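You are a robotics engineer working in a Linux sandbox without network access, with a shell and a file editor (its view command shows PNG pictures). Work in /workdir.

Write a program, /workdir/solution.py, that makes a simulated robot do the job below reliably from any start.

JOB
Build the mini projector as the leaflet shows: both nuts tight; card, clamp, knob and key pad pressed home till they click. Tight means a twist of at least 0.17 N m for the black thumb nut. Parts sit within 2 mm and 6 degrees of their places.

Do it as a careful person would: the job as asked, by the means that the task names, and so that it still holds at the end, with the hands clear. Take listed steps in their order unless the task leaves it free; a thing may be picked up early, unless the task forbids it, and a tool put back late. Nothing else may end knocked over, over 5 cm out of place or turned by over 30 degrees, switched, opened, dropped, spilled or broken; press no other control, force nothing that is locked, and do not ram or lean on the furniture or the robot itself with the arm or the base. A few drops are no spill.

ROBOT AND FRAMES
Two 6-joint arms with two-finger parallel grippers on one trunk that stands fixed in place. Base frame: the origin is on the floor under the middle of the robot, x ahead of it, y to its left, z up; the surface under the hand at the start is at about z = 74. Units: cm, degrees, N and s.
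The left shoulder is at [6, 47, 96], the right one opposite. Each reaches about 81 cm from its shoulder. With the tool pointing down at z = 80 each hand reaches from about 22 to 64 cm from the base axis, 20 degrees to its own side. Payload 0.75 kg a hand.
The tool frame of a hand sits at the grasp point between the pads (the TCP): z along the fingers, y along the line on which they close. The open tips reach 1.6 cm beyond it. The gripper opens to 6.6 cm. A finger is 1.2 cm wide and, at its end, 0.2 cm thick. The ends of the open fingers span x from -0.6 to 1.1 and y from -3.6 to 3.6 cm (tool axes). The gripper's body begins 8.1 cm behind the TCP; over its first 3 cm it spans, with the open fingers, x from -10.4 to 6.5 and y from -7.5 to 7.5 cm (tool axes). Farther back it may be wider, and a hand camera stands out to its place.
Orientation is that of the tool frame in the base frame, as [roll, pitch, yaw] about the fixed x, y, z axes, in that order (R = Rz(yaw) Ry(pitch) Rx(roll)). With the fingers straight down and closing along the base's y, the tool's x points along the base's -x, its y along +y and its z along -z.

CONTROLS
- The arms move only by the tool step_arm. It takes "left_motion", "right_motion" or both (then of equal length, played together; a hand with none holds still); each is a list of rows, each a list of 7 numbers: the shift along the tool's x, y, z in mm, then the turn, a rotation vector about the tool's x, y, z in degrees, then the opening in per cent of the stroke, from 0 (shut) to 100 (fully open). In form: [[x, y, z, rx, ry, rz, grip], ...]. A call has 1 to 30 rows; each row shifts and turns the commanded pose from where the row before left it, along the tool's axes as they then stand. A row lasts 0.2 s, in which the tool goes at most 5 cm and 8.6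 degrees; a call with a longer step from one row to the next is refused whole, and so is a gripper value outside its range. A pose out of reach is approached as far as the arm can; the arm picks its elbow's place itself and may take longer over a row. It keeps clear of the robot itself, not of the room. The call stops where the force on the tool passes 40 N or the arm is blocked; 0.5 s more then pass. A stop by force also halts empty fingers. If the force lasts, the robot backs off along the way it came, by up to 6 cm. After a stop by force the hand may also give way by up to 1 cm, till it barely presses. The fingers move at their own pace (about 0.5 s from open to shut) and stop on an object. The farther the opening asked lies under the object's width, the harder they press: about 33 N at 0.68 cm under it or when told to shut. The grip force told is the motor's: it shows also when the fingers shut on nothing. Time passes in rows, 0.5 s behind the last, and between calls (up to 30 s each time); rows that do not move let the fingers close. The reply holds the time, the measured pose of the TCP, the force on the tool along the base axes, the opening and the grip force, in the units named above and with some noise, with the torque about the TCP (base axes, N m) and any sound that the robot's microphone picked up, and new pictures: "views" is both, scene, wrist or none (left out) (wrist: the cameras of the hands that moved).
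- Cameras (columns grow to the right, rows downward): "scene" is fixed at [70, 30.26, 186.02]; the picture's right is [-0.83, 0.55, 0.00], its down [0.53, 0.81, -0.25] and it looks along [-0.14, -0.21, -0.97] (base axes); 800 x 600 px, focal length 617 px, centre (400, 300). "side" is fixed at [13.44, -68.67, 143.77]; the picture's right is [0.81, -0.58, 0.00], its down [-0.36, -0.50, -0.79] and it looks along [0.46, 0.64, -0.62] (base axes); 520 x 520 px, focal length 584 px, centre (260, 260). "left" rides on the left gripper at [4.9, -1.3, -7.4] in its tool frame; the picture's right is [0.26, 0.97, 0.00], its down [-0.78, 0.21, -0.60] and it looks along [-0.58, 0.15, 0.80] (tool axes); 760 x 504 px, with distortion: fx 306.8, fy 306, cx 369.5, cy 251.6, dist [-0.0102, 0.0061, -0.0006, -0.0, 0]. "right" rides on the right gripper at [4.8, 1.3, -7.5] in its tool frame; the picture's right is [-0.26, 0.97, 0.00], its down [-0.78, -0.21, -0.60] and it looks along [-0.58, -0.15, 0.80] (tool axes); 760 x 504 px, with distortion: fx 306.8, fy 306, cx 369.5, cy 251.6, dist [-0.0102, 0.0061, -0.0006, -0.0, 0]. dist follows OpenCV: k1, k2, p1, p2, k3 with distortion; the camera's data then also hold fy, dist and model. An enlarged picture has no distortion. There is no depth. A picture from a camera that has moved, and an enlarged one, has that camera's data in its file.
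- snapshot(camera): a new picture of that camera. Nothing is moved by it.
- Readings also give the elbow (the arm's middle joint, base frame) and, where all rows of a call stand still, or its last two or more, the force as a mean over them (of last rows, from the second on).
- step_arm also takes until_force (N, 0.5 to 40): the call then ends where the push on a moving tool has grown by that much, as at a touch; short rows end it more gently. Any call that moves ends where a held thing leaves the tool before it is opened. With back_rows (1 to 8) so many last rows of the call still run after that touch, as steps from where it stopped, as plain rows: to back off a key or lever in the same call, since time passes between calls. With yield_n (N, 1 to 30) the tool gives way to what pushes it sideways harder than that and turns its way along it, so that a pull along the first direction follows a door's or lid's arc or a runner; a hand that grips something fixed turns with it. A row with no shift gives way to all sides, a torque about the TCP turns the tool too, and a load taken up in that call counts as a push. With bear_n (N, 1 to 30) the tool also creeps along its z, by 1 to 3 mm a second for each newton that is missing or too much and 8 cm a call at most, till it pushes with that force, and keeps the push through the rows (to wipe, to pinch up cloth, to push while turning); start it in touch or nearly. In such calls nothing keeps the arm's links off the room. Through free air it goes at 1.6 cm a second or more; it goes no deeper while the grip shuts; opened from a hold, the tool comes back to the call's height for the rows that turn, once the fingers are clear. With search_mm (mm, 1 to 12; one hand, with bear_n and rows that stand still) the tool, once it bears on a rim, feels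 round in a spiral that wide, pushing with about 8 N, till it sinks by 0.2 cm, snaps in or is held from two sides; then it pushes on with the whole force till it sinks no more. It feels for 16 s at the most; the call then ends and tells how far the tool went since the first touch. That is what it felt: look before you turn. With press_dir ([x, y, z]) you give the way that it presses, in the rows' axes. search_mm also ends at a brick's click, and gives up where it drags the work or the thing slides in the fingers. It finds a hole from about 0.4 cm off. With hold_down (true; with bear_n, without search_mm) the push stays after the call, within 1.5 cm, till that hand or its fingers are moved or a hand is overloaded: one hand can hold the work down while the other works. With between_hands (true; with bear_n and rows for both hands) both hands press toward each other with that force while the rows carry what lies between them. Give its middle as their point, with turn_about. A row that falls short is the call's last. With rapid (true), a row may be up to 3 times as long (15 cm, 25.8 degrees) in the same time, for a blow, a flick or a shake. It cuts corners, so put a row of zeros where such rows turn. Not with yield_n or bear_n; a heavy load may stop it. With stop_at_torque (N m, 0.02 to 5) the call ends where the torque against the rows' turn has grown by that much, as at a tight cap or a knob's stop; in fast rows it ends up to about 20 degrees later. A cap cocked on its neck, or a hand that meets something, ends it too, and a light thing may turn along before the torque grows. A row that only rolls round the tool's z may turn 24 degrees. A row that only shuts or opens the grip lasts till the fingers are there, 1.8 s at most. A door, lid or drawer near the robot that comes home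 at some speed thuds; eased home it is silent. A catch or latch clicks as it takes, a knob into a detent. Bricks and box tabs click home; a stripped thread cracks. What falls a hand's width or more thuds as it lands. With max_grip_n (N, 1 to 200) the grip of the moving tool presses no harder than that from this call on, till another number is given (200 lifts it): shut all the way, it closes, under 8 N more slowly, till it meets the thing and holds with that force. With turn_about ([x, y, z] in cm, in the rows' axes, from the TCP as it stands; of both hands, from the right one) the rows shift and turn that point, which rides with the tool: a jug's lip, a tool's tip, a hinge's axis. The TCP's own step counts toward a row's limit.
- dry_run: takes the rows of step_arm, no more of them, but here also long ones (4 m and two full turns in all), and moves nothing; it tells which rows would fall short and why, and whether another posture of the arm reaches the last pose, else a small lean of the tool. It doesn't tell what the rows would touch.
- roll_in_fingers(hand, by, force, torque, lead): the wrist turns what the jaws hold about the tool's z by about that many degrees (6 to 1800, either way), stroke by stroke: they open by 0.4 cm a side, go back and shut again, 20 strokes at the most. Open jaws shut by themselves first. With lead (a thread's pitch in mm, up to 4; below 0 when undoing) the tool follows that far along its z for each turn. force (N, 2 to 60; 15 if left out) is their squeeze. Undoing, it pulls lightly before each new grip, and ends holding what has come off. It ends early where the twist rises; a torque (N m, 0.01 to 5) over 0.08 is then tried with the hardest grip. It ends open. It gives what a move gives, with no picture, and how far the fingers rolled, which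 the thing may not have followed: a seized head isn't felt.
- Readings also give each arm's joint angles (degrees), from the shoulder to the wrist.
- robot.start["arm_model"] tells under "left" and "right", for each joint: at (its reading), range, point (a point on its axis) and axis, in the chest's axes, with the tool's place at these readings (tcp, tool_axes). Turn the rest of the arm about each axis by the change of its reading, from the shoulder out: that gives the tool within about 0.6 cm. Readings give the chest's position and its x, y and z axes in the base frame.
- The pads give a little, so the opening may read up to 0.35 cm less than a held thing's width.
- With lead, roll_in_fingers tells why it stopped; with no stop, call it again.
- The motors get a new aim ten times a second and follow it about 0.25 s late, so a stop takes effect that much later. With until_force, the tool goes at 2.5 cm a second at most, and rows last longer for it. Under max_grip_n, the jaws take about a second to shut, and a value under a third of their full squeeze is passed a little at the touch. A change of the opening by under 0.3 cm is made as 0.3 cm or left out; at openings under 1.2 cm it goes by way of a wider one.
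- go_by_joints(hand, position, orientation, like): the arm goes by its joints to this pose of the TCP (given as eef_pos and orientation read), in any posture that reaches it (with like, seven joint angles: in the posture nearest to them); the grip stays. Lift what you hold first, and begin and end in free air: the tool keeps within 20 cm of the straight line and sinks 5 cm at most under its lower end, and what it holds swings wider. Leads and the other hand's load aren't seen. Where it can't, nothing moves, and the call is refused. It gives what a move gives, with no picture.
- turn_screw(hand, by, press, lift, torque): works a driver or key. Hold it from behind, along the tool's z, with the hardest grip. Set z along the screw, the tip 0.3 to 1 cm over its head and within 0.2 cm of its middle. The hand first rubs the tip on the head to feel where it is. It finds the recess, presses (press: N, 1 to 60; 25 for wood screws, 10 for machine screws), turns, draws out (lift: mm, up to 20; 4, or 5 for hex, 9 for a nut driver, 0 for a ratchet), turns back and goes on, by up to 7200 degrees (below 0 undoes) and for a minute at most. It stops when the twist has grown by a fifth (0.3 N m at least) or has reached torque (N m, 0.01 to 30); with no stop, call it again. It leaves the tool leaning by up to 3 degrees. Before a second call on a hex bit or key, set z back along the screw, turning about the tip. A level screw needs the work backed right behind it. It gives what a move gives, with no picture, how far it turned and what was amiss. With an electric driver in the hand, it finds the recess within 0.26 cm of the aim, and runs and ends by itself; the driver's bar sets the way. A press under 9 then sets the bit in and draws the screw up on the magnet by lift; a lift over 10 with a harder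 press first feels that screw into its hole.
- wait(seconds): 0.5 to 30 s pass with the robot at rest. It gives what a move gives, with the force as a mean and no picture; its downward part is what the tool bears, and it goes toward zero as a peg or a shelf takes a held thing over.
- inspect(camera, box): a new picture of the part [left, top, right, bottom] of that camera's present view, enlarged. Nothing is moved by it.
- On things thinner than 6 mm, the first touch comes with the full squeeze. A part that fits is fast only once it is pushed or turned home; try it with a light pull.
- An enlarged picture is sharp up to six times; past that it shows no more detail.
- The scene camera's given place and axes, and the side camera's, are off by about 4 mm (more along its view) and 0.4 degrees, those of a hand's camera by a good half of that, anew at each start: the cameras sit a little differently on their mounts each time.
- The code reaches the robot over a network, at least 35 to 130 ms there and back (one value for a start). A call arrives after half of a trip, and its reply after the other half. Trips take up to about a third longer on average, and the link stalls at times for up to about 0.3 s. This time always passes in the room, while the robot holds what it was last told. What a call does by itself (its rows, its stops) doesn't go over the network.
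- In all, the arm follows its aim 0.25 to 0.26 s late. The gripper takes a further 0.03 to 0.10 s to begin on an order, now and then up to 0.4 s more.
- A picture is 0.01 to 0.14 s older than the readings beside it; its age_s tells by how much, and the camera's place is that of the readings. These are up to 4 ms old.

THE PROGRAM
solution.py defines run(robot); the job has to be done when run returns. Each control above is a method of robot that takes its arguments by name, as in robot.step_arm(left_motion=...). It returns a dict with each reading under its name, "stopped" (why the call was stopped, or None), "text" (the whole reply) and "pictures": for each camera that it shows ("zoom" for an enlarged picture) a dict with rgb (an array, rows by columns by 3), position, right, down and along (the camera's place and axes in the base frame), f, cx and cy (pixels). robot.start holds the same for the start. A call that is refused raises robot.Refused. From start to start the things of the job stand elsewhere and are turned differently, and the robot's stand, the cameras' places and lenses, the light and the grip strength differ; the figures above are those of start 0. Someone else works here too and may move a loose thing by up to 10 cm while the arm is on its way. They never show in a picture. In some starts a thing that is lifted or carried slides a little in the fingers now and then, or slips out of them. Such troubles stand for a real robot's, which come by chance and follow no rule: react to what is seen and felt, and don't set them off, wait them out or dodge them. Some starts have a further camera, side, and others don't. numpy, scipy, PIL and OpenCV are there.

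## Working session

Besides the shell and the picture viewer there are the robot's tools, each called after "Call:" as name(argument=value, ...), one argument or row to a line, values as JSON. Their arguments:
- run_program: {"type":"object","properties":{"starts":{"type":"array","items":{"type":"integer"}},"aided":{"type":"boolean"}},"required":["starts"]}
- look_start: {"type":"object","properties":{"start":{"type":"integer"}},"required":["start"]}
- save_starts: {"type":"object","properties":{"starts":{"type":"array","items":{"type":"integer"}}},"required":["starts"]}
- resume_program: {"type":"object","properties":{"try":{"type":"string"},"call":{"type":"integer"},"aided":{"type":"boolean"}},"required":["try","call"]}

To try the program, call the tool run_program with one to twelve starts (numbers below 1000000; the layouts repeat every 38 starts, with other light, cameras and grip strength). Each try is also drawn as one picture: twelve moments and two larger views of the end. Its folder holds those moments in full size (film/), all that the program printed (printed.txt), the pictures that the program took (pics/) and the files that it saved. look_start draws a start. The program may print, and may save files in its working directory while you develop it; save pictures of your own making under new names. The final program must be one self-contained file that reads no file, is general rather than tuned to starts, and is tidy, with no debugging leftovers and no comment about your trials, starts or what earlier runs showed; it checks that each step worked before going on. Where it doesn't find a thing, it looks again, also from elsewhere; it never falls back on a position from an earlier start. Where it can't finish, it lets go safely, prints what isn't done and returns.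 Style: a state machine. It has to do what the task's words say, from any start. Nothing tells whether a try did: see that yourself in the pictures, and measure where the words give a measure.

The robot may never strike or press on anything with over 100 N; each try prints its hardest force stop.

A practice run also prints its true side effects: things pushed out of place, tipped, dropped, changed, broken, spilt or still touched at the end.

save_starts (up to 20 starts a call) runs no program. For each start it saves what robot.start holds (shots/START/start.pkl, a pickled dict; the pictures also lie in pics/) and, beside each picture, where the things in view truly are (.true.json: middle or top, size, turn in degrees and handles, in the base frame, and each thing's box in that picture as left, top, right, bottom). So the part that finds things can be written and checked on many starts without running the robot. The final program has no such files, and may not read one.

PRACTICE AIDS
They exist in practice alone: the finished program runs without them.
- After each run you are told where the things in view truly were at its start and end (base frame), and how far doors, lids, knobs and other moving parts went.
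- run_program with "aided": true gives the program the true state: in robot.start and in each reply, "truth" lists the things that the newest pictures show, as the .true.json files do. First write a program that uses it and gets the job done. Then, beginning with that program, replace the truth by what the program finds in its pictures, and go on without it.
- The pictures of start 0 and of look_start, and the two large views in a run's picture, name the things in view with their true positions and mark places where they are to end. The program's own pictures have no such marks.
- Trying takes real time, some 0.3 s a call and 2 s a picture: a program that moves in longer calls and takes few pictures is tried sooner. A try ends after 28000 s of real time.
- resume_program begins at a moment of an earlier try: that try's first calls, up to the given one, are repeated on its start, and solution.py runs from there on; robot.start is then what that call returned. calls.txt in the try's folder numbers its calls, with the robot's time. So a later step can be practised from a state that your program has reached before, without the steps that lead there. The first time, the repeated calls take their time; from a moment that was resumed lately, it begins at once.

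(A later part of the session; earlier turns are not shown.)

```bash
cd /workdir; cat src/70_plan.py
```

```text
# ---------------------------------------------------------------- choosing grips, hands and places

TRAVEL_HEIGHT = TABLE + 9.0
LEANS = (0, 12, 25, 37, 45, 52, 65, 78)
HAND_CORNERS = np.array([(x, s * y, z) for s in (1, -1) for x, y, z in (
    (-0.143, 0, TIP), (0.855, 0, TIP), (-2.8, 3.3, -5), (2.9, 3.3, -4.6), (-2.2, 7.6, -7.6), (3, 7.6, -7.6), (7, 3.5, -6.6), (-10.4, 4, -8.1))])
GRIP = np.dtype([("pose", float, (4, 4)), ("axis", float, 3), ("width", float), ("span", float), ("cost", float)])
REGRASP, LEDGE_GUARD = 2.0, 1.4

Leg = collections.namedtuple("Leg", "hand grip spare goal final")


@functools.lru_cache(maxsize=None)
def grips_of(name, askew=False):
    """Tool poses in a kind's own frame. Askew grips meet its faces at an angle and only serve to fetch it."""
    kind, grips = KINDS[name], []
    closing, half = (turn(2, 90), np.eye(4), turn(0, 90)), (kind.shape.high - kind.shape.low) / 2
    point = PINCH * (0, 1, 1) if name == "nut" else PINCH
    spins = kind.twins[:len(kind.twins) // 2] if len(kind.twins) > 2 else [np.eye(4)]
    slants = list(itertools.product((0, 2), (-45, -30, -15, 15, 30, 45))) if askew else [(0, 0)]
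    for (axis, middle, width, cost), spin, (about, slant) in itertools.product(kind.pinches, spins, slants):
        face = np.abs(closing[axis][:3, 2 - about]) @ half
        span = width / math.cos(slant * DEG) + 1.2 * abs(math.tan(slant * DEG))
        if span < FULL_OPENING - 0.6 and width / 2 * abs(math.tan(slant * DEG)) < face:
            base = spin @ shift(*middle) @ closing[axis]
            grips += [(base @ turn(about, slant) @ turn(1, quarter + lean) @ flip @ shift(*-point), base[:3, 1], width, span,
                       cost + abs(slant) / 15) for quarter, lean, flip in itertools.product(range(0, 360, 90), LEANS, HALF_TURN)]
    return np.array(grips, GRIP).view(np.recarray)


def lift_for(shape, poses):
    """How far a thing has to be lifted to pass over all others."""
    return np.maximum(5.0, TRAVEL_HEIGHT - (poses[..., 2, :3] @ shape.vertices.T).min(-1) - poses[..., 2, 3])


def way_out(tool):
    """The steepest way up that runs along the fingers' faces; from under the ledge, the way along the fingers."""
    x, _, z = apply(tool, HAND_CORNERS).T
    return -tool[:3, 2] if ((x < LEDGE_FRONT + LEDGE_GUARD) & (z < LEDGE_TOP)).any() else unit(UP - tool[2, 1] * tool[:3, 1])


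def grip_costs(shape, poses, grips):
    """What it costs each hand to hold a thing at these poses with each grip, and to lift it from there."""
    upward = np.einsum("nk,gkj->ngj", poses[:, 2, :3], grips.pose[:, :3, 1:3])
    n, g = np.nonzero((np.abs(upward[..., 0]) < 0.7) & (upward[..., 1] < -0.48))
    low = poses[n] @ grips.pose[g]
    x, z = (low[:, k, :3] @ HAND_CORNERS.T + low[:, k, 3:] for k in (0, 2))
    tips, behind = HAND_CORNERS[:, 1] == 0, (x < LEDGE_FRONT + 0.4) & (z < LEDGE_TOP + 0.4)
    clear = z - tips * np.abs(low[:, 2, 1:2]) * (grips.span[g, None] / 2 + 0.45) > TABLE + np.where(tips, 0.1, 0.6)
    clear = (clear & ~(behind & (z > LEDGE_UNDERSIDE - 0.4))).all(1)
    n, g, low, behind = n[clear], g[clear], low[clear], behind[clear].any(1)
    high = low.copy()
    high[:, 2, 3] += lift_for(shape, poses)[n]
    costs = np.full((2, len(poses), len(grips)), np.inf, np.float32)
    for h, hand in enumerate(HANDS):
        costs[h, n, g] = np.maximum(strain(hand, low), strain(hand, high)) + grips.cost[g] + 3 * np.abs(low[:, 2, 1]) + behind
    return costs


def seat_costs(step, poses, grips):
    """Grip costs at a seat: a nut is held straight, and what is pressed home nearly so."""
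    upright = -poses[:, 2, :3] @ grips.pose[:, :3, 2].T
    penalty = {"screw": np.where(upright > 0.995, 0, np.inf), "click": 6 * (1 - upright)}.get(step.finish, 2 * (1 - upright))
    return grip_costs(KINDS[step.name].shape, poses, grips) + penalty.astype(np.float32)


def squared(local, grip, share=1.0):
    """A thing's pose in the tool frame once the fingers have centred it and turned it by this share toward their faces."""
    middle, axis = apply(local @ grip.pose, PINCH), local[:3, :3] @ grip.axis
    swing = np.cross(axis, (0, np.sign(axis[1]), 0))
    swing = unit(swing) * math.asin(min(1.0, np.linalg.norm(swing))) * share
    return shift(*middle * (1, 0, 1)) @ from_twist(np.r_[0, 0, 0, swing]) @ shift(*-middle) @ local


class Planner:
    """Finds how to bring a thing to its goal, setting it down to take it anew where one grip will not do."""

    def __init__(self, world):
        self.world = world

    def grips(self, thing):
        """The grips to choose from; the last is the present one, if the thing is held."""
        if not thing.held:
            return grips_of(thing.name)
        pose = inv(squared(thing.local, thing.grip))
        present = np.array([(pose, pose[:3, 1], thing.grip.width, thing.grip.width, 0.0)], GRIP)
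        return np.concatenate([grips_of(thing.name), present]).view(np.recarray)

    def start_costs(self, thing, grips):
        """What it costs each hand to take a thing where it is; a grip that has failed costs more."""
        if thing.held:
            costs = np.full((2, 1, len(grips)), np.inf, np.float32)
            costs[HANDS.index(thing.parent.parent.hand), 0, -1] = 0
            return costs
        costs = grip_costs(thing.shape, thing.pose[None], grips)
        failures = np.zeros_like(costs)
        for hand, pose in thing.shunned:
            failures[HANDS.index(hand)] += np.maximum(0, 1 - np.linalg.norm((grips.pose - pose)[:, :3, 1:3], axis=(1, 2)))
        return costs + failures ** 2

    def stations(self, thing, rests, without=(), pitch=4.0, yaws=12, most=None):
        """Free poses on the table, and the room round each; with most, only at so many roomy and handy spots."""
        far = 12 * (thing.name == "cover")
        spots = np.array([shift(x, y) for x in np.arange(24, 60 + far, pitch) for y in np.arange(-36 - far, 46 + far, pitch)])
        room = self.world.room(spots[:, :2, 3], thing, *without)
        order = np.argsort(np.linalg.norm(np.abs(spots[:, :2, 3]) - (38, 12), axis=1) / 4 - np.minimum(room, 9))
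        spots = spots[order[room[order] > (6 if thing.kind.large else 3)][:most]]
        turns = np.array([turn(2, 360 * k / yaws) @ rest for rest in rests for k in range(yaws)])
        poses = (spots[:, None] @ turns).reshape(-1, 4, 4)
        counts = (9, 6, 1) if thing.kind.large else (2, 2, 2)
        grid = np.array(list(itertools.product(*map(np.linspace, thing.shape.low, thing.shape.high, counts))))
        room = self.world.room(np.einsum("nij,kj->nki", poses[:, :2, :3], grid) + poses[:, None, :2, 3], thing, *without).min(1)
        return poses[room > 1.3], room[room > 1.3]

    def tightness(self, thing, pose, grip, spare, obstacles):
        """The least gap between the hand and anything else on its way down to this grip."""
        shape, tool = jaws(round(grip.span + 0.1, 2), spare), pose @ grip.pose
        near = [(s, T) for s, T in obstacles if np.linalg.norm(apply(T, s.centre) - tool[:3, 3]) < s.radius + 22]
        least = 0.6
        if grip.span > grip.width and thing.kind.large:
            least = clearance(thing.shape, raised(tool @ squared(inv(grip.pose), grip), 0.5), near, least)
        for height in (0, 0.8, 1.6, 3, 5, 8):
            above = raised(tool, height, way_out(tool))
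            passing = jaws(round(grip.span + 0.1 + spare / 2, 2)) if height or grip.span > grip.width else shape
            if least < 0 or clearance(passing, above, [(thing.shape, pose)], 0.1) < -0.02:
                return -1.0
            least = min(clearance(shape, above, near, least), clearance(PALM, above, near, least + 0.4) - 0.4)
        return least

    def check(self, thing, pose, grip, taking, obstacles):
        """The cost of the tight room for a grip at a pose, and how much wider than the thing the fingers may open."""
        options = []
        for spare, cost in ((min(1.6, FULL_OPENING - grip.span), 0), (0.7, 0.5)) if taking else ((0.4, 0),):
            least = self.tightness(thing, pose, grip, round(spare, 1), obstacles)
            ledge = clearance(jaws(round(grip.span + 0.1 + spare, 1)), pose @ grip.pose, obstacles[:1], LEDGE_GUARD)
            cost += min(4.0, 10 * (LEDGE_GUARD - ledge))
            options.append((np.inf if least < 0.02 else cost + 2 * max(0, 1 - least / (0.5 if taking else 0.25)), spare))
            if options[-1][0] < 0.5:
                break
        return min(options)

    def search(self, thing, grips, goals, goal_costs, stations=np.zeros((0, 4, 4)), tolls=()):
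        """The cheapest chain of at most three carries; grips are tested for room only once they are chosen."""
        nodes, ends, checked = np.concatenate([thing.pose[None], goals, stations]), 1 + len(goals), {}
        costs = np.concatenate([self.start_costs(thing, grips), goal_costs, grip_costs(thing.shape, stations, grips)], 1)
        usable = np.isfinite(costs).any((0, 1))
        costs, grips, tolls = costs[..., usable], grips[usable], np.r_[np.full(ends, np.inf), tolls].astype(np.float32)
        centres, roles = nodes[:, :3, :3] @ thing.shape.centre + nodes[:, :3, 3], np.digitize(np.arange(len(nodes)), (1, ends))
        obstacles = self.world.obstacles(thing)

        def test(n, g):
            result = (0, 0) if thing.held and n == 0 else self.check(thing, nodes[n], grips[g], not 0 < n < ends, obstacles)
            twins = np.flatnonzero((np.abs(centres - centres[n]).max(1) < 0.01) & (roles == roles[n]))
            apart = np.abs(nodes[twins, None] @ grips.pose - nodes[n] @ grips.pose[g]).max((2, 3))
            for k, j in zip(*np.nonzero((apart < 0.01) & (grips.span == grips.span[g]))):
                if (twins[k], j) not in checked:
                    checked[twins[k], j] = result
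                    costs[:, twins[k], j] += result[0]
            tolls[twins] += min(result[0], 1) / 4

        for _ in range(250 if len(grips) else 0):
            value = np.r_[np.inf, np.zeros(len(goals)), np.full(len(stations), np.inf)].astype(np.float32)
            onward, route, node = [costs + value[:, None]], [], 0
            for _ in range(2 if len(stations) else 0):
                value = np.minimum(value, (costs + onward[-1].min(1)[:, None]).min((0, 2)) + tolls)
                onward.append(costs + value[:, None])
            while onward and not 0 < node < ends:
                table = onward.pop()
                rest = table.min(1)
                while True:
                    totals = costs[:, node] + rest
                    h, g = np.unravel_index(totals.argmin(), totals.shape)
                    if node or (0, g) in checked or np.isinf(totals[h, g]):
                        break
                    test(0, g)
                route.append((h, g, node, table[h, :, g].argmin(), totals[h, g]))
                node = route[-1][3]
            if np.isinf(route[0][4]):
                break
            fresh = {(n, g) for _, g, a, b, _ in route for n in (a, b)} - set(checked)
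            if not fresh:
                return route[0][4], [Leg(HANDS[h], grips[g], checked[a, g][1], nodes[b], b < ends) for h, g, a, b, _ in route]
            for n, g in fresh:
                test(n, g)
        return np.inf, []

    def fetch(self, thing, goals, worth, final):
        """One carry with an askew grip to the best of these poses on the table."""
        grips = grips_of(thing.name, True)
        start = grip_costs(thing.shape, thing.pose[None], grips).min((0, 1))
        grips = grips[np.argsort(start)[:min(150, np.isfinite(start).sum())]]
        cost, legs = self.search(thing, grips, goals, grip_costs(thing.shape, goals, grips) + worth[:, None].astype(np.float32))
        return cost + REGRASP, [leg._replace(final=final) for leg in legs]

    def set_down(self, thing, rests, **choice):
        stations, room = self.stations(thing, rests, **choice)
        wobbly = np.where(stations[:, 2, 2] > 0.9, 0.5 * (thing.shape.high[:2].min() < 0.7), 0.2)
        return stations, REGRASP + wobbly + np.maximum(0, 1 - room / 4)

    def to_seat(self, thing, step, host):
        """The cost and legs of a plan for a step, trying the more roundabout ways only if need be."""
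        grips, (fallen, lying) = self.grips(thing), thing.kind.rest_near(thing.pose)
        goals = host.pose @ step.seat @ np.array(thing.kind.twins)
        goal_costs = seat_costs(step, goals, grips)
        plans = [self.search(thing, grips, goals, goal_costs)]
        if plans[0][0] > 1.5 * REGRASP:
            plans.append(self.search(thing, grips, goals, goal_costs, *self.set_down(thing, [lying] + thing.kind.rests[:bool(fallen)])))
        if fallen and min(cost for cost, _ in plans) > 1e3:
            plans.append(self.turn_over(thing, lying))
        limit = goal_costs.min() + (5 * (1 + thing.moves) + 4 * bool(fallen)) * REGRASP
        if min(cost for cost, _ in plans) > limit and thing.moves < 5 and not thing.held:
            stations, tolls = self.set_down(thing, [lying])
            costs = grip_costs(thing.shape, stations, grips)
            onward = np.minimum((costs + goal_costs.min(1)[:, None]).min((0, 2)), costs.min((0, 2)) + goal_costs.min() + 3 * REGRASP)
            cost, legs = self.fetch(thing, stations, tolls + onward, False)
            plans.append((cost + 4 * REGRASP * bool(fallen), legs))
        return min(plans, key=lambda plan: plan[0])

    def turn_over(self, thing, lying):
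        """A plan that lays a fallen thing on a side nearer to upright. It may be taken above its middle, and
        let go aslant where its weight brings it the rest of the way."""
        kind, grips = thing.kind, self.grips(thing)
        high = grips[:len(grips) - thing.held].copy()
        high.pose, high.cost = shift(*0.25 * lying[2, :3]) @ high.pose, high.cost + 0.5
        grips = np.concatenate([high, grips]).view(np.recarray)
        grips = grips[(grips.pose[:, :3, 2] @ lying[2, :3] < -0.48) | (np.arange(len(grips)) == len(grips) - 1)]
        rests = np.array([rest @ twin for rest in kind.rests if rest[2, 2] > lying[2, 2] + 0.3 for twin in kind.twins[:12]])
        slants = [kind.laid(turn(axis, angle) @ rest) for rest in rests for axis in (0, 1) for angle in (12, -12, 26, -26)
                  if kind.poise(turn(axis, 1.7 * angle) @ rest) > 1.005 * kind.poise(turn(axis, angle) @ rest)]
        goals, tolls = self.set_down(thing, [*rests, *slants], pitch=8.0, most=6)
        nearness = (goals[:, 2, :3] @ rests[:, 2, :3].T).round(4)
        worth = tolls + 2 * REGRASP * (np.arccos(rests[nearness.argmax(1), 2, 2].round(4)) + np.arccos(nearness.max(1)))
        cost, legs = self.search(thing, grips, goals, grip_costs(thing.shape, goals, grips) + worth[:, None].astype(np.float32),
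                                 *self.set_down(thing, [lying], pitch=8.0, most=8))
        return cost, [leg._replace(final=False) for leg in legs]

    def to_table(self, thing, goals, worth):
        """A plan that ends at the best of these poses on the table."""
        grips = self.grips(thing)
        plan = self.search(thing, grips, goals, grip_costs(thing.shape, goals, grips) + worth[:, None].astype(np.float32))
        if plan[0] > worth.min(initial=0) + 3 * REGRASP and not thing.held:
            plan = min(plan, self.fetch(thing, goals, worth, True), key=lambda plan: plan[0])
        return plan

    def aside(self, thing):
        """A plan that takes a part to a free place where it is easily taken again."""
        stations, tolls = self.set_down(thing, [thing.kind.rest_near(thing.pose)[1]])
        costs = grip_costs(thing.shape, stations, grips_of(thing.name))
        return self.to_table(thing, stations, tolls + costs.min((0, 2)) + np.linalg.norm(stations[:, :2, 3] - thing.centre[:2], axis=1) / 50)

    def bench_costs(self, poses):
        """How awkward the leaflet's steps would be with the chassis at each of these poses."""
        seats, nearest = {"chassis": np.eye(4), "projector": np.eye(4)}, poses[:, 0, 3] - np.abs(poses[:, 0, :2]) @ KINDS["chassis"].shape.high[:2]
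        total = np.maximum(0, 34 - poses[:, 0, 3]) / 6 + 3 * np.maximum(0, LEDGE_FRONT + 4.5 - nearest)
        for step in LEAFLET_STEPS:
            seats[step.name] = seats[step.host] @ step.seat
            thing, grips = self.world.named(step.name), grips_of(step.name)
            fetch = np.array([np.linalg.norm(thing.centre[:2] - SHOULDER[hand][:2]) for hand in HANDS]) * thing.known
            fetch = (np.maximum(fetch - 55, 0) / 8) ** 2
            grips = grips[(grips.cost < 0.2) & (grips.pose[:, 2, 2] < -0.7)][:28]
            at_seat = seat_costs(step, poses @ seats[step.name], grips).min(2)
            total = total + np.minimum((at_seat + np.minimum(fetch - fetch.min(), REGRASP * (4 if thing.kind.large else 1))[:, None]).min(0), 30)
        return total

    def loose_parts(self):
        return [t for t in self.world.things if t.known and t.kind.pinches and not t.kind.large and not t.parent]

    def in_the_way(self, poses):
        """For each loose small part and each chassis pose, whether the part lies on that place."""
        loose = self.loose_parts()
        hits = np.zeros((len(loose), len(poses)), bool)
        for k, thing in enumerate(loose):
            points = apply(thing.pose, thing.shape.vertices)
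            points = points[ConvexHull(points[:, :2]).vertices]
            local = np.einsum("nki,nij->nkj", points - poses[:, None, :3, 3], poses[:, :3, :2])
            hits[k] = (np.abs(local) < KINDS["chassis"].shape.high[:2] + 1.3).all(2).any(1)
        return hits

    def ease(self, thing, obstacles):
        """The cost and the tool pose of the best way to take a thing where it lies among these obstacles."""
        grips, best, tool = grips_of(thing.name), np.inf, None
        costs = grip_costs(thing.shape, thing.pose[None], grips).min((0, 1))
        for g in np.argsort(costs)[:40]:
            cost = costs[g] + self.check(thing, thing.pose, grips[g], True, obstacles)[0] if costs[g] < best else np.inf
            if cost < best:
                best, tool = cost, thing.pose @ grips[g].pose
        return best, tool

    def blockers(self, wanted):
        """The loose things that may keep the hand from a part, each with the place that has to be free.
        First come those that alone stand in the way, then the part's neighbours."""
        near = [t for t in self.world.things if t.known and t.kind.pinches and not t.parent and t.moves < 4
                and t is not wanted and t.name != "chassis" and np.linalg.norm(t.centre - wanted.centre) < 20 + t.shape.radius]
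        near.sort(key=lambda t: np.linalg.norm(t.centre - wanted.centre))
        for thing in near if np.isinf(self.ease(wanted, self.world.obstacles(wanted))[0]) else ():
            cost, tool = self.ease(wanted, self.world.obstacles(wanted, thing))
            if np.isfinite(cost):
                yield thing, apply(tool, (0, 0, -7))
        for thing in near:
            if np.linalg.norm(thing.centre - wanted.centre) < 7 + 1.5 * wanted.shape.radius + thing.shape.radius / 2:
                yield thing, wanted.centre

    def shut_in(self, thing, chassis, bench):
        """Whether a loose part would be much harder to take with the finished projector standing at the bench."""
        if np.linalg.norm(thing.centre - bench[:3, 3]) > 28:
            return False
        others = self.world.obstacles(thing, chassis)
        return self.ease(thing, others + [(KINDS["projector"].shape, bench)])[0] > min(self.ease(thing, others)[0] + 1.2, 30)

    def bench(self, chassis):
        """Where the empty chassis should stand for the hands to reach all its seats."""
        poses, room = self.stations(chassis, chassis.kind.rests, self.loose_parts(), 2.0, 24)
        grips = grips_of("chassis")
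        grips = grips[grips.pose[:, 2, 2] < -0.7]
        start = np.minimum(grip_costs(chassis.shape, chassis.pose[None], grips), 9)
        worth = REGRASP * self.in_the_way(poses).sum(0) + 2 * np.maximum(0, 1 - room / 3)
        worth += (grip_costs(chassis.shape, poses, grips) + start).min((0, 2))
        rough = worth + np.linalg.norm(poses[:, :2, 3] - (36, 6), axis=1) / 2
        best = np.argsort(rough)[:600]
        worth = worth[best] + self.bench_costs(poses[best])
        now = self.bench_costs(chassis.pose[None])[0]
        note("bench", now, worth.min(initial=np.inf))
        return poses[best[worth.argmin()]] if worth.min(initial=np.inf) + REGRASP < now else chassis.pose
```

```bash
cd /workdir; sed -n 1,360p src/80_job.py
```

```text
# ---------------------------------------------------------------- the job, as a state machine

IN_HAND = np.diag(np.square([0.12, 0.04, 0.12, 1.2 * DEG, 2.5 * DEG, 1.2 * DEG]))
SET_FREE, NUDGED = spread(0.12, 0.12, 2, 2), spread(0.07, 0.003, 0.02, 0.4)
ELBOW_ROOM = Shape([box(13, 10, (0, 7), GREY, True)], 5)
ROCKING = ((2.5, 0.12), (4.5, 0.22), (7.0, 0.32))
CATCH = {None: 0.0, "click": 0.2, "screw": 0.55}
STROKE, TIGHT = 160.0, 0.17
CHASSIS_WEIGHT, SHOULDER_LIMIT = 6.0, 16.2
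MOST_TROUBLES = 40


class Job:
    """Each state is a method that returns the next one."""

    def __init__(self, robot):
        self.robot, self.world = robot, World(robot)
        self.planner, self.arms = Planner(self.world), self.world.arms
        self.chassis, self.bench = self.world.named("chassis"), None
        self.steps, self.troubles, self.fumbles = list(LEAFLET_STEPS), 0, 0
        self.arm = self.thing = self.leg = self.step = self.host = self.turned = None

    def run(self):
        state = self.survey
        while state:
            note("state", self, state.__name__)
            try:
                state = state()
            except (Trouble, self.robot.Refused) as trouble:
                print("%s: %s" % (state.__name__, trouble))
                self.troubles += 1
                state = self.recover if self.troubles < MOST_TROUBLES + 5 else None
        print("not done: " + ", ".join(step.name for step in self.steps) if self.steps else "the projector is built")

    @property
    def holding(self):
        return self.thing is not None and self.thing.held

    @property
    def seating(self):
        return bool(self.step and self.leg and self.leg.final)

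    @property
    def clicked(self):
        return self.seating and self.step.finish == "click" and self.arm.heard.rfind("snap") > self.arm.heard.rfind("pop")

    # -- moving about

    def carried(self, arm):
        return [thing for thing in self.world.things if thing.parent is arm.tool]

    def travel(self, arm, pose):
        """Goes by the joints between two high poses, drawing the hand in and up as far as it takes to pass everything."""
        if arm.adrift:
            arm.jump(arm.pose)
        start, end = inverse(arm.hand, arm.pose), inverse(arm.hand, pose)
        if np.isnan([start, end]).any():
            raise Trouble("a pose is out of reach")
        load = self.carried(arm)
        parts = [(shape, inv(arm.pose) @ T) for shape, T in arm.hand_items()] + [(thing.shape, thing.local) for thing in load]
        obstacles, tucked = self.world.obstacles(*load), np.array([0, -5, 92, 0, 93, 0])

        def pose_at(t, tuck):
            q = start + t * (end - start)
            return forward(arm.hand, q + tuck * math.sin(math.pi * t) ** 0.7 * (tucked - q) * (0, 1, 1, 1, 1, 0))

        best = (-np.inf, 0)
        for tuck in (0, 0.15, 0.35, 0.65, 1):
            poses = [pose_at(t, tuck) for t in np.linspace(0, 1, 21)]
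            distance, angle = np.sum([gap(*pair) for pair in zip(poses, poses[1:])], axis=0)
            tests = np.linspace(0, 1, 3 + int(distance / 2 + angle / 20))[1:-1]
            room = min(clearance(shape, pose_at(t, tuck) @ T, obstacles, 0.8) for t in tests for shape, T in parts)
            best = max(best, (room, -tuck, max(distance / 3.5, angle / 7)))
            if room >= 0.8 or distance < 3:
                break
        count = 1 + int(1.3 * best[2])
        eased = np.linspace(0, 1, count + 1)[1:]
        arm.glide([pose_at(min(1.0, 0.35 * t + 0.65 * t * t * (3 - 2 * t)), -best[1]) for t in eased] + [pose])

    def corners(self, arm):
        return np.vstack([apply(arm.pose, HAND_CORNERS)] + [apply(thing.pose, thing.shape.vertices) for thing in self.carried(arm)])

    def headroom(self, arm):
        """How far the hand, with what it holds, has to rise before it can travel."""
        return TRAVEL_HEIGHT - self.corners(arm)[:, 2].min()

    def rise(self, arm):
        """Brings the hand out from under the ledge and up to where it can travel, drawing it in if it is at full stretch."""
        headroom, (x, _, z) = self.headroom(arm), self.corners(arm).T
        if headroom > 0.5:
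            out = shift((LEDGE_FRONT + LEDGE_GUARD - x[z < LEDGE_TOP]).max(initial=0)) @ arm.pose
            first, tops = raised(out, min(1.8, headroom)), [drawn_in(arm.hand, raised(out, headroom), distance) for distance in range(9)]
            top = next((top for top in tops if np.isfinite(strain(arm.hand, top))), first)
            arm.glide(line(arm.pose, first, 0.8) + line(first, top))

    def park(self, arm):
        if not arm.parked:
            pose = tool_down(14, -72 * MIRROR[arm.hand], 106, -70 * MIRROR[arm.hand])
            if arm.aim is None:
                arm.jump(pose)
            else:
                self.rise(arm)
                self.travel(arm, pose)
            arm.parked = True

    def take_over(self, hand):
        """Makes this hand the working one; the other gets out of its way."""
        for arm in self.arms.values():
            if arm.hand != hand:
                self.park(arm)
        self.arm = self.arms[hand]
        self.rise(self.arm)

    def viewpoint(self, arm, point, distance, swing=0.0):
        """A pose from which the hand's camera sees a place past the ledge, turned by swing from facing away from the shoulder; or None."""
        bearing = math.atan2(*(point - SHOULDER[arm.hand])[1::-1]) / DEG
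        for lean, back in ((0, 0), (15, 0), (30, 0), (0, 15), (0, 30), (0, 45)):
            pose = turn(1, back) @ turn(2, bearing) @ turn(1, -lean) @ turn(2, swing) @ turn(1, 180)
            sight = pose[:3, :3] @ unit([-0.3, 0, 1])
            pose[:3, 3] = point - distance * sight - pose[:3, :3] @ arm.mount[:3, 3]
            if (point[0] + (LEDGE_TOP - point[2]) * sight[0] / sight[2] > LEDGE_FRONT + 3
                    and strain(arm.hand, pose) < 2.5 and clearance(PALM, pose, self.world.obstacles(), 2.5) > 2):
                return pose
        return None

    def peer(self, arm, point, distance, swing=0.0):
        """Brings a hand's camera to see a place; False if it cannot get there."""
        pose = self.viewpoint(arm, point, distance, swing)
        if pose is not None:
            if not self.carried(arm):
                arm.grip = FULL_OPENING
            self.travel(arm, pose)
        return pose is not None

    def look(self, thing, slacks, least=0.27):
        """Measures a thing, after the thing it sits in. Returns the picture, and which of them is not there."""
        view = self.world.view(self.arm.hand, thing.centre, thing.shape.radius + 2)
        host_seen = not thing.host or self.world.measure(view, thing.host, slacks)
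        if thing.host and host_seen and self.world.measure(view, thing, SNUG, 0.22) or self.world.measure(view, thing, slacks, least):
            return view, None
        return view, thing if host_seen else thing.host

    def audit(self):
        moved = self.world.audit()
        if moved:
            raise Trouble("the %s has been moved" % moved[0].name)

    # -- finding things

    def calibrate(self):
        """A hand looks at a large thing from several sides, which shows the errors of its joints and camera."""
        arm = self.arm
        large = [t for t in self.world.things if t.known and t.kind.large and t.name != "leaflet" and not t.parent]
        target = min(large, key=lambda t: np.linalg.norm(t.centre - SHOULDER[arm.hand]) - 15 * (t is self.chassis), default=None)
        for swing, distance in ((-70, 27), (0, 29), (70, 24)) if target else ():
            if self.peer(arm, target.centre, distance, swing):
                view = self.world.view(arm.hand)
                self.world.measure_fingers(view, arm)
                for thing in sorted(large, key=lambda t: t is not target):
                    if view.inside(view.project(thing.centre), 40) and np.linalg.norm(thing.centre - target.centre) < 30:
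                        self.world.measure(view, thing, WIDE, 0.35)
        arm.calibrated = True
        return self.choose

    def survey(self):
        """Both arms stand aside and the scene camera looks the table over."""
        for arm in self.arms.values():
            self.park(arm)
        self.world.discover("scene")
        if self.needed():
            self.world.discover("scene", tumbled=True)
        for thing in self.world.things:
            thing.sought = False
        return self.sweep if self.needed() else self.choose

    def needed(self):
        """The things still to be worked with whose place is not known."""
        names = {step.name for step in self.steps} | {self.chassis.name}
        return [thing for thing in self.world.things if (thing.name in names or thing.sought) and not thing.known and not thing.seated]

    def sweep(self):
        """The hands look for what the scene camera could not see."""
        for x, y in ((21, 14), (21, -14), (21, 38), (21, -36), (49, 25), (49, -25), (66, 18), (66, -18), (64, 50), (62, -42)):
            self.take_over("left" if y > 0 else "right")
            if not self.arm.calibrated:
                self.calibrate()
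            if self.peer(self.arm, np.array([x, y, TABLE]), 32, math.copysign(min(70, 4 * (55 - abs(y))), y) * (x < 30)):
                self.world.discover(self.arm.hand, tumbled=self.troubles > 0)
            if not self.needed():
                return self.choose
        raise Trouble("cannot find the " + ", ".join(thing.name for thing in self.needed()))

    def examine(self):
        """Looks at a part from two sides and from close by: it may lie otherwise than it seemed."""
        thing, place, rivals, looks = self.thing, self.thing.centre, [], 0
        self.take_over(min(HANDS, key=lambda hand: np.linalg.norm(place - SHOULDER[hand])))
        if not self.arm.calibrated:
            return self.calibrate
        for swing, distance in ((-50, 20), (50, 20), (0, 22), (-90, 24), (90, 24), (0, 32)):
            if looks < 2 and self.peer(self.arm, place, distance, swing):
                looks += 1
                if thing.parent or thing.kind.large:
                    self.look(thing, WIDE)
                else:
                    rivals = self.world.reconsider(self.close_view(), thing, rivals)
        if not thing.found:
            self.lose(thing)
        thing.doubtful = False
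        return self.choose

    def lose(self, thing):
        """Gives up the place where a thing was believed to be, and looks round it."""
        self.world.phantoms += [] if thing.kind.large or thing.parent else [(thing.name, thing.pose[:2, 3])]
        self.world.forget(thing)
        self.world.discover(self.arm.hand)
        raise Trouble("the %s is not where it was" % thing.name)

    # -- deciding

    def choose(self):
        """Picks the next errand: clearing the bench, setting the chassis there, or the leaflet's next step."""
        if not self.steps or self.troubles >= MOST_TROUBLES:
            return self.let_go if self.holding else self.finish
        if self.needed():
            return self.survey
        if self.turned is not None:
            self.take_over(self.leg.hand)
            return self.screw
        doubtful = [thing for thing in self.world.things if thing.doubtful and thing.known]
        if doubtful and not self.holding:
            self.thing, self.leg = doubtful[0], None
            return self.examine
        legs = self.carry_on() if self.holding else self.prepare() or self.next_step()
        if not legs:
            if self.holding:
                return self.let_go
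            self.thing.doubtful, self.leg = True, None
            raise Trouble("no way to take the " + self.thing.name)
        self.leg = legs[0]
        note("plan", self, legs)
        self.take_over(self.leg.hand)
        self.arm.heard = ""
        return self.carry if self.holding else self.approach if self.arm.calibrated else self.calibrate

    def prepare(self):
        """The legs of the next carry that sets up the work place, if there is one."""
        self.step = self.host = None
        if len(self.steps) < len(LEAFLET_STEPS):
            return []
        if self.bench is None:
            self.bench = self.planner.bench(self.chassis)
        hits = self.planner.in_the_way(self.bench[None])
        moving = gap(self.chassis.pose, self.bench)[0] > 3 or gap(self.chassis.pose, self.bench)[1] > 12
        self.world.reserved = [(ELBOW_ROOM, self.bench)]
        for self.thing, hit in zip(self.planner.loose_parts(), hits[:, 0]):
            if self.thing.moves < 2 and (hit and moving or self.planner.shut_in(self.thing, self.chassis, self.bench)):
                legs = self.planner.aside(self.thing)[1]
                if legs:
                    return legs
        self.thing, self.world.reserved = self.chassis, []
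        if moving and not hits.any() and self.chassis.moves < 2:
            return self.planner.to_table(self.chassis, self.bench[None], np.zeros(1))[1]
        return []

    def next_step(self):
        self.step, self.world.reserved = self.steps[0], []
        self.host = self.world.named(self.step.host)
        (_, legs), self.thing = min(((self.planner.to_seat(thing, self.step, self.host), thing) for thing in self.world.things
                                     if thing.name == self.step.name and not thing.seated), key=lambda plan: plan[0][0])
        return legs or self.make_room(self.thing)

    def make_room(self, wanted):
        """The legs that take away a loose part that keeps the hand from the wanted one, if there is one."""
        for thing, place in self.planner.blockers(wanted):
            self.world.reserved = [(ELBOW_ROOM, shift(*place))]
            legs = self.planner.aside(thing)[1]
            if legs:
                self.thing, self.step = thing, None
                return legs
        return []

    def carry_on(self):
        """The legs for a thing that is already in the hand: on to its goal, or else down on the table."""
        legs = []
        if self.step and self.fumbles < 2:
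            legs = self.planner.to_seat(self.thing, self.step, self.host)[1]
        elif self.thing is self.chassis:
            legs = self.planner.to_table(self.chassis, self.bench[None], np.zeros(1))[1]
        if not legs and self.fumbles < 4:
            self.step, legs = None, self.planner.aside(self.thing)[1]
        return legs

    # -- taking

    def approach(self):
        """Goes to where the camera sees the part from close by, and checks that the plan still holds."""
        arm, thing, grip = self.arm, self.thing, self.leg.grip
        arm.grip = min(FULL_OPENING, grip.span + 0.1 + self.leg.spare)
        pose = thing.pose @ grip.pose @ shift(z=-7.5)
        pose = raised(pose, max(0.0, TRAVEL_HEIGHT - apply(pose, HAND_CORNERS)[:, 2].min()))
        if strain(arm.hand, pose) > 20 or clearance(PALM, pose, self.world.obstacles()) < 0.8:
            pose = raised(thing.pose @ grip.pose, lift_for(thing.shape, thing.pose))
        self.travel(arm, pose)
        before = thing.pose
        view, gone = self.look(thing, WIDE)
        if gone:
            self.lose(gone)
        self.audit()
        distance, angle = gap(before, thing.pose)
        flipped = thing.kind.lopsided and not thing.parent and self.world.turned_round(view, thing)
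        return self.choose if flipped or distance > 2 or angle > 10 else self.grasp

    def grasp(self):
        """Looks once more from just above the part, sinks round it and shuts the fingers."""
        arm, thing, grip = self.arm, self.thing, self.leg.grip
        pose = thing.pose @ grip.pose
        up = way_out(pose)
        clear = ((apply(thing.pose, thing.shape.vertices) - apply(pose, PINCH)) @ up).max()
        gate = raised(pose, clear, up)
        above = raised(gate, max(2 * RUN_IN, min(lift_for(thing.shape, thing.pose) - clear, arm.pose[2, 3] - gate[2, 3])), up)
        arm.line_up(gate, line(arm.pose, above) * (gap(arm.pose, above)[0] > 1.5) + line(above, raised(gate, 2 * RUN_IN, up)), up=up)
        if self.look(thing, NARROW, 0.21)[1] or gap(pose, thing.pose @ grip.pose)[0] > 0.6:
            raise Trouble("the %s has moved" % thing.name)
        pose = thing.pose @ grip.pose
        arm.creep(raised(pose, clear, up), 0.4, 0.5)
        arm.creep(raised(pose, clear, up), -clear, 0.3, until_force=15)
        for _ in range(3):
            if np.linalg.norm(arm.miss(pose)[:2]) > 0.25 or not -0.12 < arm.miss(pose)[2] < 0.25:
                arm.settle(pose)
        if np.linalg.norm(arm.miss(pose)) > 0.45:
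            raise Trouble("the fingers do not get down to the " + thing.name)
        arm.set_grip(grip.width - 0.9, max_grip_n=200)
        note("grip", self)
        if not max(grip.width - 0.45, 0.15) < arm.opening < grip.span + 0.25:
            raise Trouble("the fingers did not close on the " + thing.name)
        turned = np.clip((grip.span - arm.opening - 0.1) / (grip.span - grip.width), 0, 1) if grip.span > grip.width else 1.0
        thing.attach(arm.tool, arm.pose @ squared(inv(arm.pose) @ thing.pose, grip, turned), IN_HAND * (9 if grip.span > grip.width else 1))
        thing.grip, self.fumbles = grip, 0
        return self.lift

    def lift(self):
        """Lifts the part. Where the chassis is too far out for the shoulder, it is first slid in."""
        arm, thing = self.arm, self.thing
        excess = arm.shoulder_torque(CHASSIS_WEIGHT) - SHOULDER_LIMIT
        if thing is self.chassis and excess > 0:
            arm.glide(line(arm.pose, drawn_in(arm.hand, raised(arm.pose, 0.3), 1.0 + 5 * excess), 0.6))
        self.rise(arm)
        if self.leg.grip.span > self.leg.grip.width or thing.kind.large:
            self.check_hold(self.world.view(arm.hand, thing.centre, thing.shape.radius + 2))
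        return self.carry

    def fingers_full(self):
        return self.arm.opening > max(self.thing.grip.width - 0.55, 0.12)

    def check_hold(self, view, lead=1.18):
        if not self.fingers_full():
            raise Trouble("the %s has left the fingers" % self.thing.name)
        if not self.world.measure(view, self.thing, NARROW + ((0.8, 30),), 0.2, lead):
```

```bash
cd /workdir; sed -n 361,700p src/80_job.py
```

```text
            raise Trouble("the %s does not show in the fingers" % self.thing.name)

    # -- placing

    def goal(self):
        """The tool pose that would put the held part in its place."""
        goal = self.leg.goal
        if self.seating:
            goal = min((self.host.pose @ self.step.seat @ twin for twin in self.thing.kind.twins), key=lambda T: gap(T, goal)[1])
        return goal @ inv(self.thing.local)

    def close_view(self):
        return self.world.view(self.arm.hand, self.thing.centre, 12 if self.thing.kind.large else 6.5)

    def sight(self, host_in_view=True, lead=1.18):
        """One picture for both the held part and the place it goes to."""
        view = self.close_view()
        self.check_hold(view, lead)
        if self.seating and host_in_view:
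            self.sight_work(view)

    def sight_work(self, view):
        if not self.world.measure(view, self.chassis, NARROW):
            self.world.forget(self.chassis)
            raise Trouble("the %s is not where it was" % self.chassis.name)
        if self.host is not self.chassis:
            self.world.measure(view, self.host, SNUG)

    def carry(self):
        """Brings the part over its goal. If it has slid in the fingers, the plan is made anew."""
        arm, thing = self.arm, self.thing
        pose = raised(self.goal(), lift_for(thing.shape, self.leg.goal))
        beside = [shift(*side * pose[:2, 1]) @ pose for side in (13, -13)] if self.seating and thing.kind.large else [pose]
        self.travel(arm, min(beside, key=lambda T: strain(arm.hand, T) + gap(T, arm.pose)[0] / 30))
        self.sight()
        if not self.seating:
            self.audit()
        distance, angle = gap(inv(squared(thing.local, thing.grip)), self.leg.grip.pose)
        if (distance > 0.45 or angle > 8) and self.fumbles < 3:
            self.fumbles += 0.5
            return self.choose
        if len(beside) > 1:
            arm.glide(line(arm.pose, raised(self.goal(), lift_for(thing.shape, self.leg.goal))))
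        return self.insert if self.seating else self.set_down

    def height(self):
        """How far the held part's foot is above its place."""
        return -self.arm.miss(self.goal(), self.thing.local[:3, 3])[2]

    def way_down(self, gate):
        """Poses that bring the held part squarely over a gate and down toward it."""
        arm = self.arm
        above = raised(gate, max(arm.pose[2, 3] - gate[2, 3], 2 * RUN_IN))
        return line(arm.pose, above) + line(above, raised(gate, 2 * RUN_IN))

    def set_down(self):
        arm, goal = self.arm, self.goal()
        arm.line_up(goal, self.way_down(goal), 0.0)
        arm.creep(goal, 0.3, 0.5)
        arm.creep(goal, -0.3)
        return self.release

    def insert(self):
        """Lowers the part into its seat. If it cannot be rocked in, it is lifted and aimed anew."""
        arm, depth, large = self.arm, self.step.depth, self.thing.kind.large
        for attempt in range(4):
            mouth = 5.6 if large and not attempt else depth
            gate = raised(self.goal(), mouth)
            arm.line_up(gate, self.way_down(gate), 0.5 if large else 1.0)
            self.sight(not large, 1.18 if attempt % 2 else 1.45)
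            gate = raised(self.goal(), mouth)
            for height, gain in ((2.2, 0.5), (1.2, 0.4), (0.75, 0.5), (0.35, 0.4), (-0.5, 0.0)):
                if height + depth - mouth < arm.height - 0.3:
                    arm.creep(gate, height + depth - mouth, gain)
            note("descend", self, self.height(), depth, arm.miss(self.goal(), self.thing.local[:3, 3]))
            if self.height() < depth - 0.35 and self.step.finish != "screw":
                arm.creep(gate, -mouth - (0.25 if self.step.finish or large else 0.1))
            if self.work_in():
                return self.press if self.step.finish == "click" else self.release
        raise Trouble("the %s does not enter its seat" % self.thing.name)

    def rock_down(self, levels):
        """Rocks the part toward the bottom of its guides, more firmly while it sticks."""
        arm, catch, levels = self.arm, CATCH[self.step.finish], list(levels)
        for _ in range(3 * len(levels)):
            if not levels or self.clicked or self.height() < max(catch + 0.12, 0.22):
                break
            before, (force, size) = self.height(), levels[0]
            arm.rock(raised(self.goal(), max(catch, before - 0.3)), force, size if before > self.step.depth - 0.4 else min(size, 0.15))
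            note("rock", self, len(ROCKING) - len(levels), before)
            if self.height() > before - 0.15:
                levels.pop(0)

    def work_in(self):
        """True once the part is well inside its guides. A picture tells whether it has only slid up in the fingers."""
        self.rock_down(ROCKING)
        if not self.clicked:
            before, height = self.thing.local, self.height()
            self.world.measure(self.close_view(), self.thing, NARROW, lead=1.6)
            if gap(before, self.thing.local)[1] > 9:
                raise Trouble("the %s has turned in the fingers" % self.thing.name)
            if self.height() > height + 0.12:
                self.rock_down(ROCKING[:2])
        return self.clicked or self.height() < self.step.depth - (0.2 if self.step.finish else 0.4)

    def press(self):
        """Pushes the part home through the grip, harder and harder until it clicks."""
        arm = self.arm
        pose = raised(arm.pose, -max(0.0, min(self.height(), 0.25)))
        for force in (10, 15, 20):
            note("press", self, force, self.height())
            if self.clicked:
                break
            arm.send([arm.leaning(pose, force)] * 2)
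        note("press", self, 0, self.height())
        return self.release

    def release(self):
        arm, thing = self.arm, self.thing
        if self.seating:
            arm.send([arm.leaning(arm.pose, 0)])
            thing.attach(self.host, thing.pose, SET_FREE)
            self.chassis.loosen(NUDGED)
        else:
            held_at = thing.pose
            self.world.lay(thing, held_at)
            thing.fade(0.0, spread(0.4, 0.02, 0.1, 3))
            thing.moves += 1
            thing.doubtful = gap(held_at, thing.pose)[1] > 8 or thing.kind.rest_near(held_at)[0] >= thing.kind.usual
        if self.seating and self.step.finish == "screw":
            self.turned = 0.0
            return self.screw
        self.withdraw(self.leg.grip.span + (0.5 if self.seating else 1.0))
        if self.seating and self.step.finish == "click" and not self.clicked:
            return self.push_home
        return self.verify if self.seating else self.choose

    def withdraw(self, opening):
        """Opens the fingers and draws them off, going on past the stop that tells of the thing leaving them."""
        arm = self.arm
        arm.set_grip(opening)
        top = raised(arm.pose, max(5.0, self.headroom(arm)), way_out(arm.pose))
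        try:
            arm.glide(line(arm.pose, top, 1.5))
        except Trouble:
            arm.glide(line(arm.pose, top, 1.5))

    def round_nut(self):
        """The tool pose with the fingers round the nut on its stud, and the wrist at the start of a stroke."""
        pose = shift(*apply(self.host.pose, self.step.seat[:3, 3])) @ turn(0, 180) @ shift(z=-TIP - 0.55)
        return pose @ turn(2, -STROKE - MIRROR[self.arm.hand] * self.arm.angles(pose)[5]) @ shift(-0.1)

    def return_to_nut(self):
        """Comes back from above, once the nut shows on its stud."""
        arm, thing = self.arm, self.thing
        self.travel(arm, raised(self.round_nut(), 7))
        gone = self.look(thing, WIDE)[1]
        if gone:
            self.world.forget(gone)
        if gone is thing or not gone and np.linalg.norm((thing.local - self.step.seat)[:2, 3]) > 0.35:
            self.turned = None
        if gone or self.turned is None:
            raise Trouble("the nut does not show on its stud")
        arm.glide(line(arm.pose, self.round_nut(), 1.0))

    def regrip(self):
        """Opens the fingers, winds the wrist back, looks where the stud is now and takes the nut anew."""
        arm = self.arm
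        arm.set_grip(3.8)
        if arm.miss(self.round_nut())[2] < -2:
            self.return_to_nut()
        else:
            arm.play(arm.roll_rows(-STROKE - arm.roll, 24))
        before = self.round_nut()
        self.chassis.loosen(NUDGED * 9)
        self.sight_work(self.close_view())
        pose = self.round_nut()
        if gap(before, pose)[0] > 0.8:
            return False
        arm.glide([pose] * 2)
        for _ in range(3):
            if np.linalg.norm(arm.miss(pose)) > 0.13:
                arm.settle(pose)
        arm.set_grip(0)
        return self.leg.grip.width - 0.45 < arm.opening < self.leg.grip.width + 0.25

    def screw(self):
        """Runs the nut down stroke by stroke till the twist stops the wrist, then makes sure of that twist."""
        arm, limit = self.arm, TIGHT + 0.05
        for _ in range(14):
            if not self.regrip():
                break
            stopped = arm.play(arm.roll_rows(2 * STROKE, 24 if self.turned < 1400 else 11), stop_at_torque=limit)
            self.turned += arm.roll + STROKE
            note("stroke", self, self.turned, stopped)
            if not self.fingers_full() or stopped and "torque" not in stopped:
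                break
            for _ in range(4 if stopped or arm.twist > TIGHT else 0):
                arm.play(arm.roll_rows(2.5, 1.25) + arm.rows_to([arm.aim] * 2))
                note("stroke", self, self.turned, "")
                if arm.twist > limit + 0.03:
                    self.withdraw(3.8)
                    return self.verify
            if stopped and self.turned > 1800:
                limit = max(TIGHT, limit - 0.02)
        self.world.forget(self.chassis)
        self.withdraw(3.8)
        raise Trouble("the nut is not tight yet")

    def push_home(self):
        """Presses on the part's top with the shut fingertips until it clicks."""
        arm, thing = self.arm, self.thing
        for _ in range(2):
            if self.look(thing, NARROW)[1] or gap(thing.local, self.seat())[0] > 1.2:
                break
            top = apply(thing.pose, (0, 0, thing.shape.high[2]))
            bearing = math.atan2(*(top - SHOULDER[arm.hand])[1::-1]) / DEG
            pose = min((shift(*top) @ turn(2, bearing) @ turn(1, -lean) @ turn(2, heading(thing.pose) + half - bearing) @ turn(1, 180)
                        @ shift(-TIP_MIDDLE, 0, -TIP) for lean in (0, 10, 20) for half in (0, 180)), key=lambda T: strain(arm.hand, T))
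            arm.grip = 0.0
            self.travel(arm, raised(pose, 5))
            arm.line_up(pose, self.way_down(pose))
            arm.creep(pose, 0.4, 0.5)
            arm.creep(pose, -0.2)
            for force in (14, 20, 25, 29, 33, 37, 41):
                stopped = arm.play(arm.rows_to([arm.leaning(pose, force)] * 2))
                note("press", self, force, -arm.miss(pose)[2])
                if stopped or self.clicked:
                    break
            arm.send([arm.leaning(arm.pose, 0)])
            arm.glide(line(arm.pose, raised(pose, 5), 1.5))
            arm.set_grip(3.0)
            if self.clicked:
                break
        return self.verify

    def seat(self):
        """The part's place in its host's frame, turned as the part is."""
        return min((self.step.seat @ twin for twin in self.thing.kind.twins), key=lambda T: gap(T, self.thing.local)[1])

    def shows_seated(self):
        """Looks at the seat, from other sides too if a picture does not tell. Two pictures that agree on another
        pose, or one that is very clear about it, put the part there."""
        thing, seat, best, strays = self.thing, self.seat(), 0.0, []
        for swing in (None, 60, -60, 0):
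            if swing is None or self.peer(self.arm, apply(self.host.pose @ seat, thing.shape.centre), 22, swing):
                view = self.close_view()
                self.world.measure(view, self.chassis, SNUG if thing.kind.large else NARROW)
                snug, loose = self.world.sits(view, thing, self.host.pose @ seat)
                if snug > max(0.25, loose.merit - 0.07) and not strays or (self.turned or 0) > 1400:
                    return True
                best, stray = max(best, snug), inv(self.host.pose) @ loose.pose
                sunk = apply(stray, thing.shape.centre)[2] < apply(seat, thing.shape.centre)[2] - 0.12
                if loose.merit > max(0.27, snug + 0.04) and not sunk and not thing.kind.alike(stray, seat, 0.17):
                    if any(thing.kind.alike(stray, other, 0.2) for _, other in strays):
                        best = 0.0
                        break
                    strays.append((loose.merit, stray))
                elif snug > 0.25:
                    return True
        merit, stray = max(strays, key=lambda pair: pair[0], default=(0.0, None))
        if best > max(0.22, merit / 2):
            return True
        if strays:
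            thing.attach(self.host, self.host.pose @ stray, spread(0.2, 0.2, 3, 3))
        else:
            self.world.forget(thing)
        return False

    def verify(self):
        """A step is done when the part has clicked or, if it has no catch, shows in its seat."""
        thing, seat = self.thing, self.seat()
        if not self.clicked and not self.shows_seated():
            raise Trouble("the %s does not sit in its place" % thing.name)
        if self.step.finish == "click" and not self.clicked:
            raise Trouble("the %s has not clicked" % thing.name)
        thing.attach(self.host, self.host.pose @ seat, spread(0.025, 0.01, 0.2, 0.3))
        thing.seated, self.turned, self.arm.heard = True, None, ""
        note("seated", self)
        if self.steps.pop(0).name == "cover":
            self.world.close_up(self.chassis)
        return self.choose

    # -- when something went wrong

    def recover(self):
        """Gets the hand clear. What it still holds, it keeps."""
        arm, thing = self.arm, self.thing
        if arm is None:
            return self.choose
        arm.set_grip(arm.grip)
        if self.clicked:
            return self.release
        if self.holding and not self.fingers_full():
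            self.world.forget(thing)
        if self.carried(arm):
            self.fumbles += 1
        else:
            arm.set_grip(max(arm.grip, arm.opening + 0.6), max_grip_n=200)
        if self.leg and thing:
            thing.shunned.append((self.leg.hand, self.leg.grip.pose))
        self.rise(arm)
        return self.choose

    def let_go(self):
        """Lowers what is held till it touches a free part of the table, and opens the fingers."""
        thing = self.thing
        self.take_over(thing.parent.parent.hand)
        arm = self.arm
        spots = np.array([(x, y) for x in range(24, 60, 3) for y in range(-36, 46, 3)], float)
        poses = np.array([shift(*spot - thing.centre[:2]) @ arm.pose for spot in spots])
        room = np.minimum(self.world.room(spots, thing) - thing.shape.radius, 4)
        self.travel(arm, poses[np.argmax(room - strain(arm.hand, poses))])
        low = raised(arm.pose, self.headroom(arm) - (TRAVEL_HEIGHT - TABLE) - 0.3)
        arm.play(arm.rows_to(arm.aims_along([arm.angles(pose) for pose in line(arm.pose, low, 1.0)])), until_force=12)
        self.world.forget(thing)
        arm.set_grip(arm.opening + 1.0)
        self.rise(arm)
        return self.choose

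    def finish(self):
        for arm in self.arms.values():
            self.park(arm)


def run(robot):
    Job(robot).run()
```

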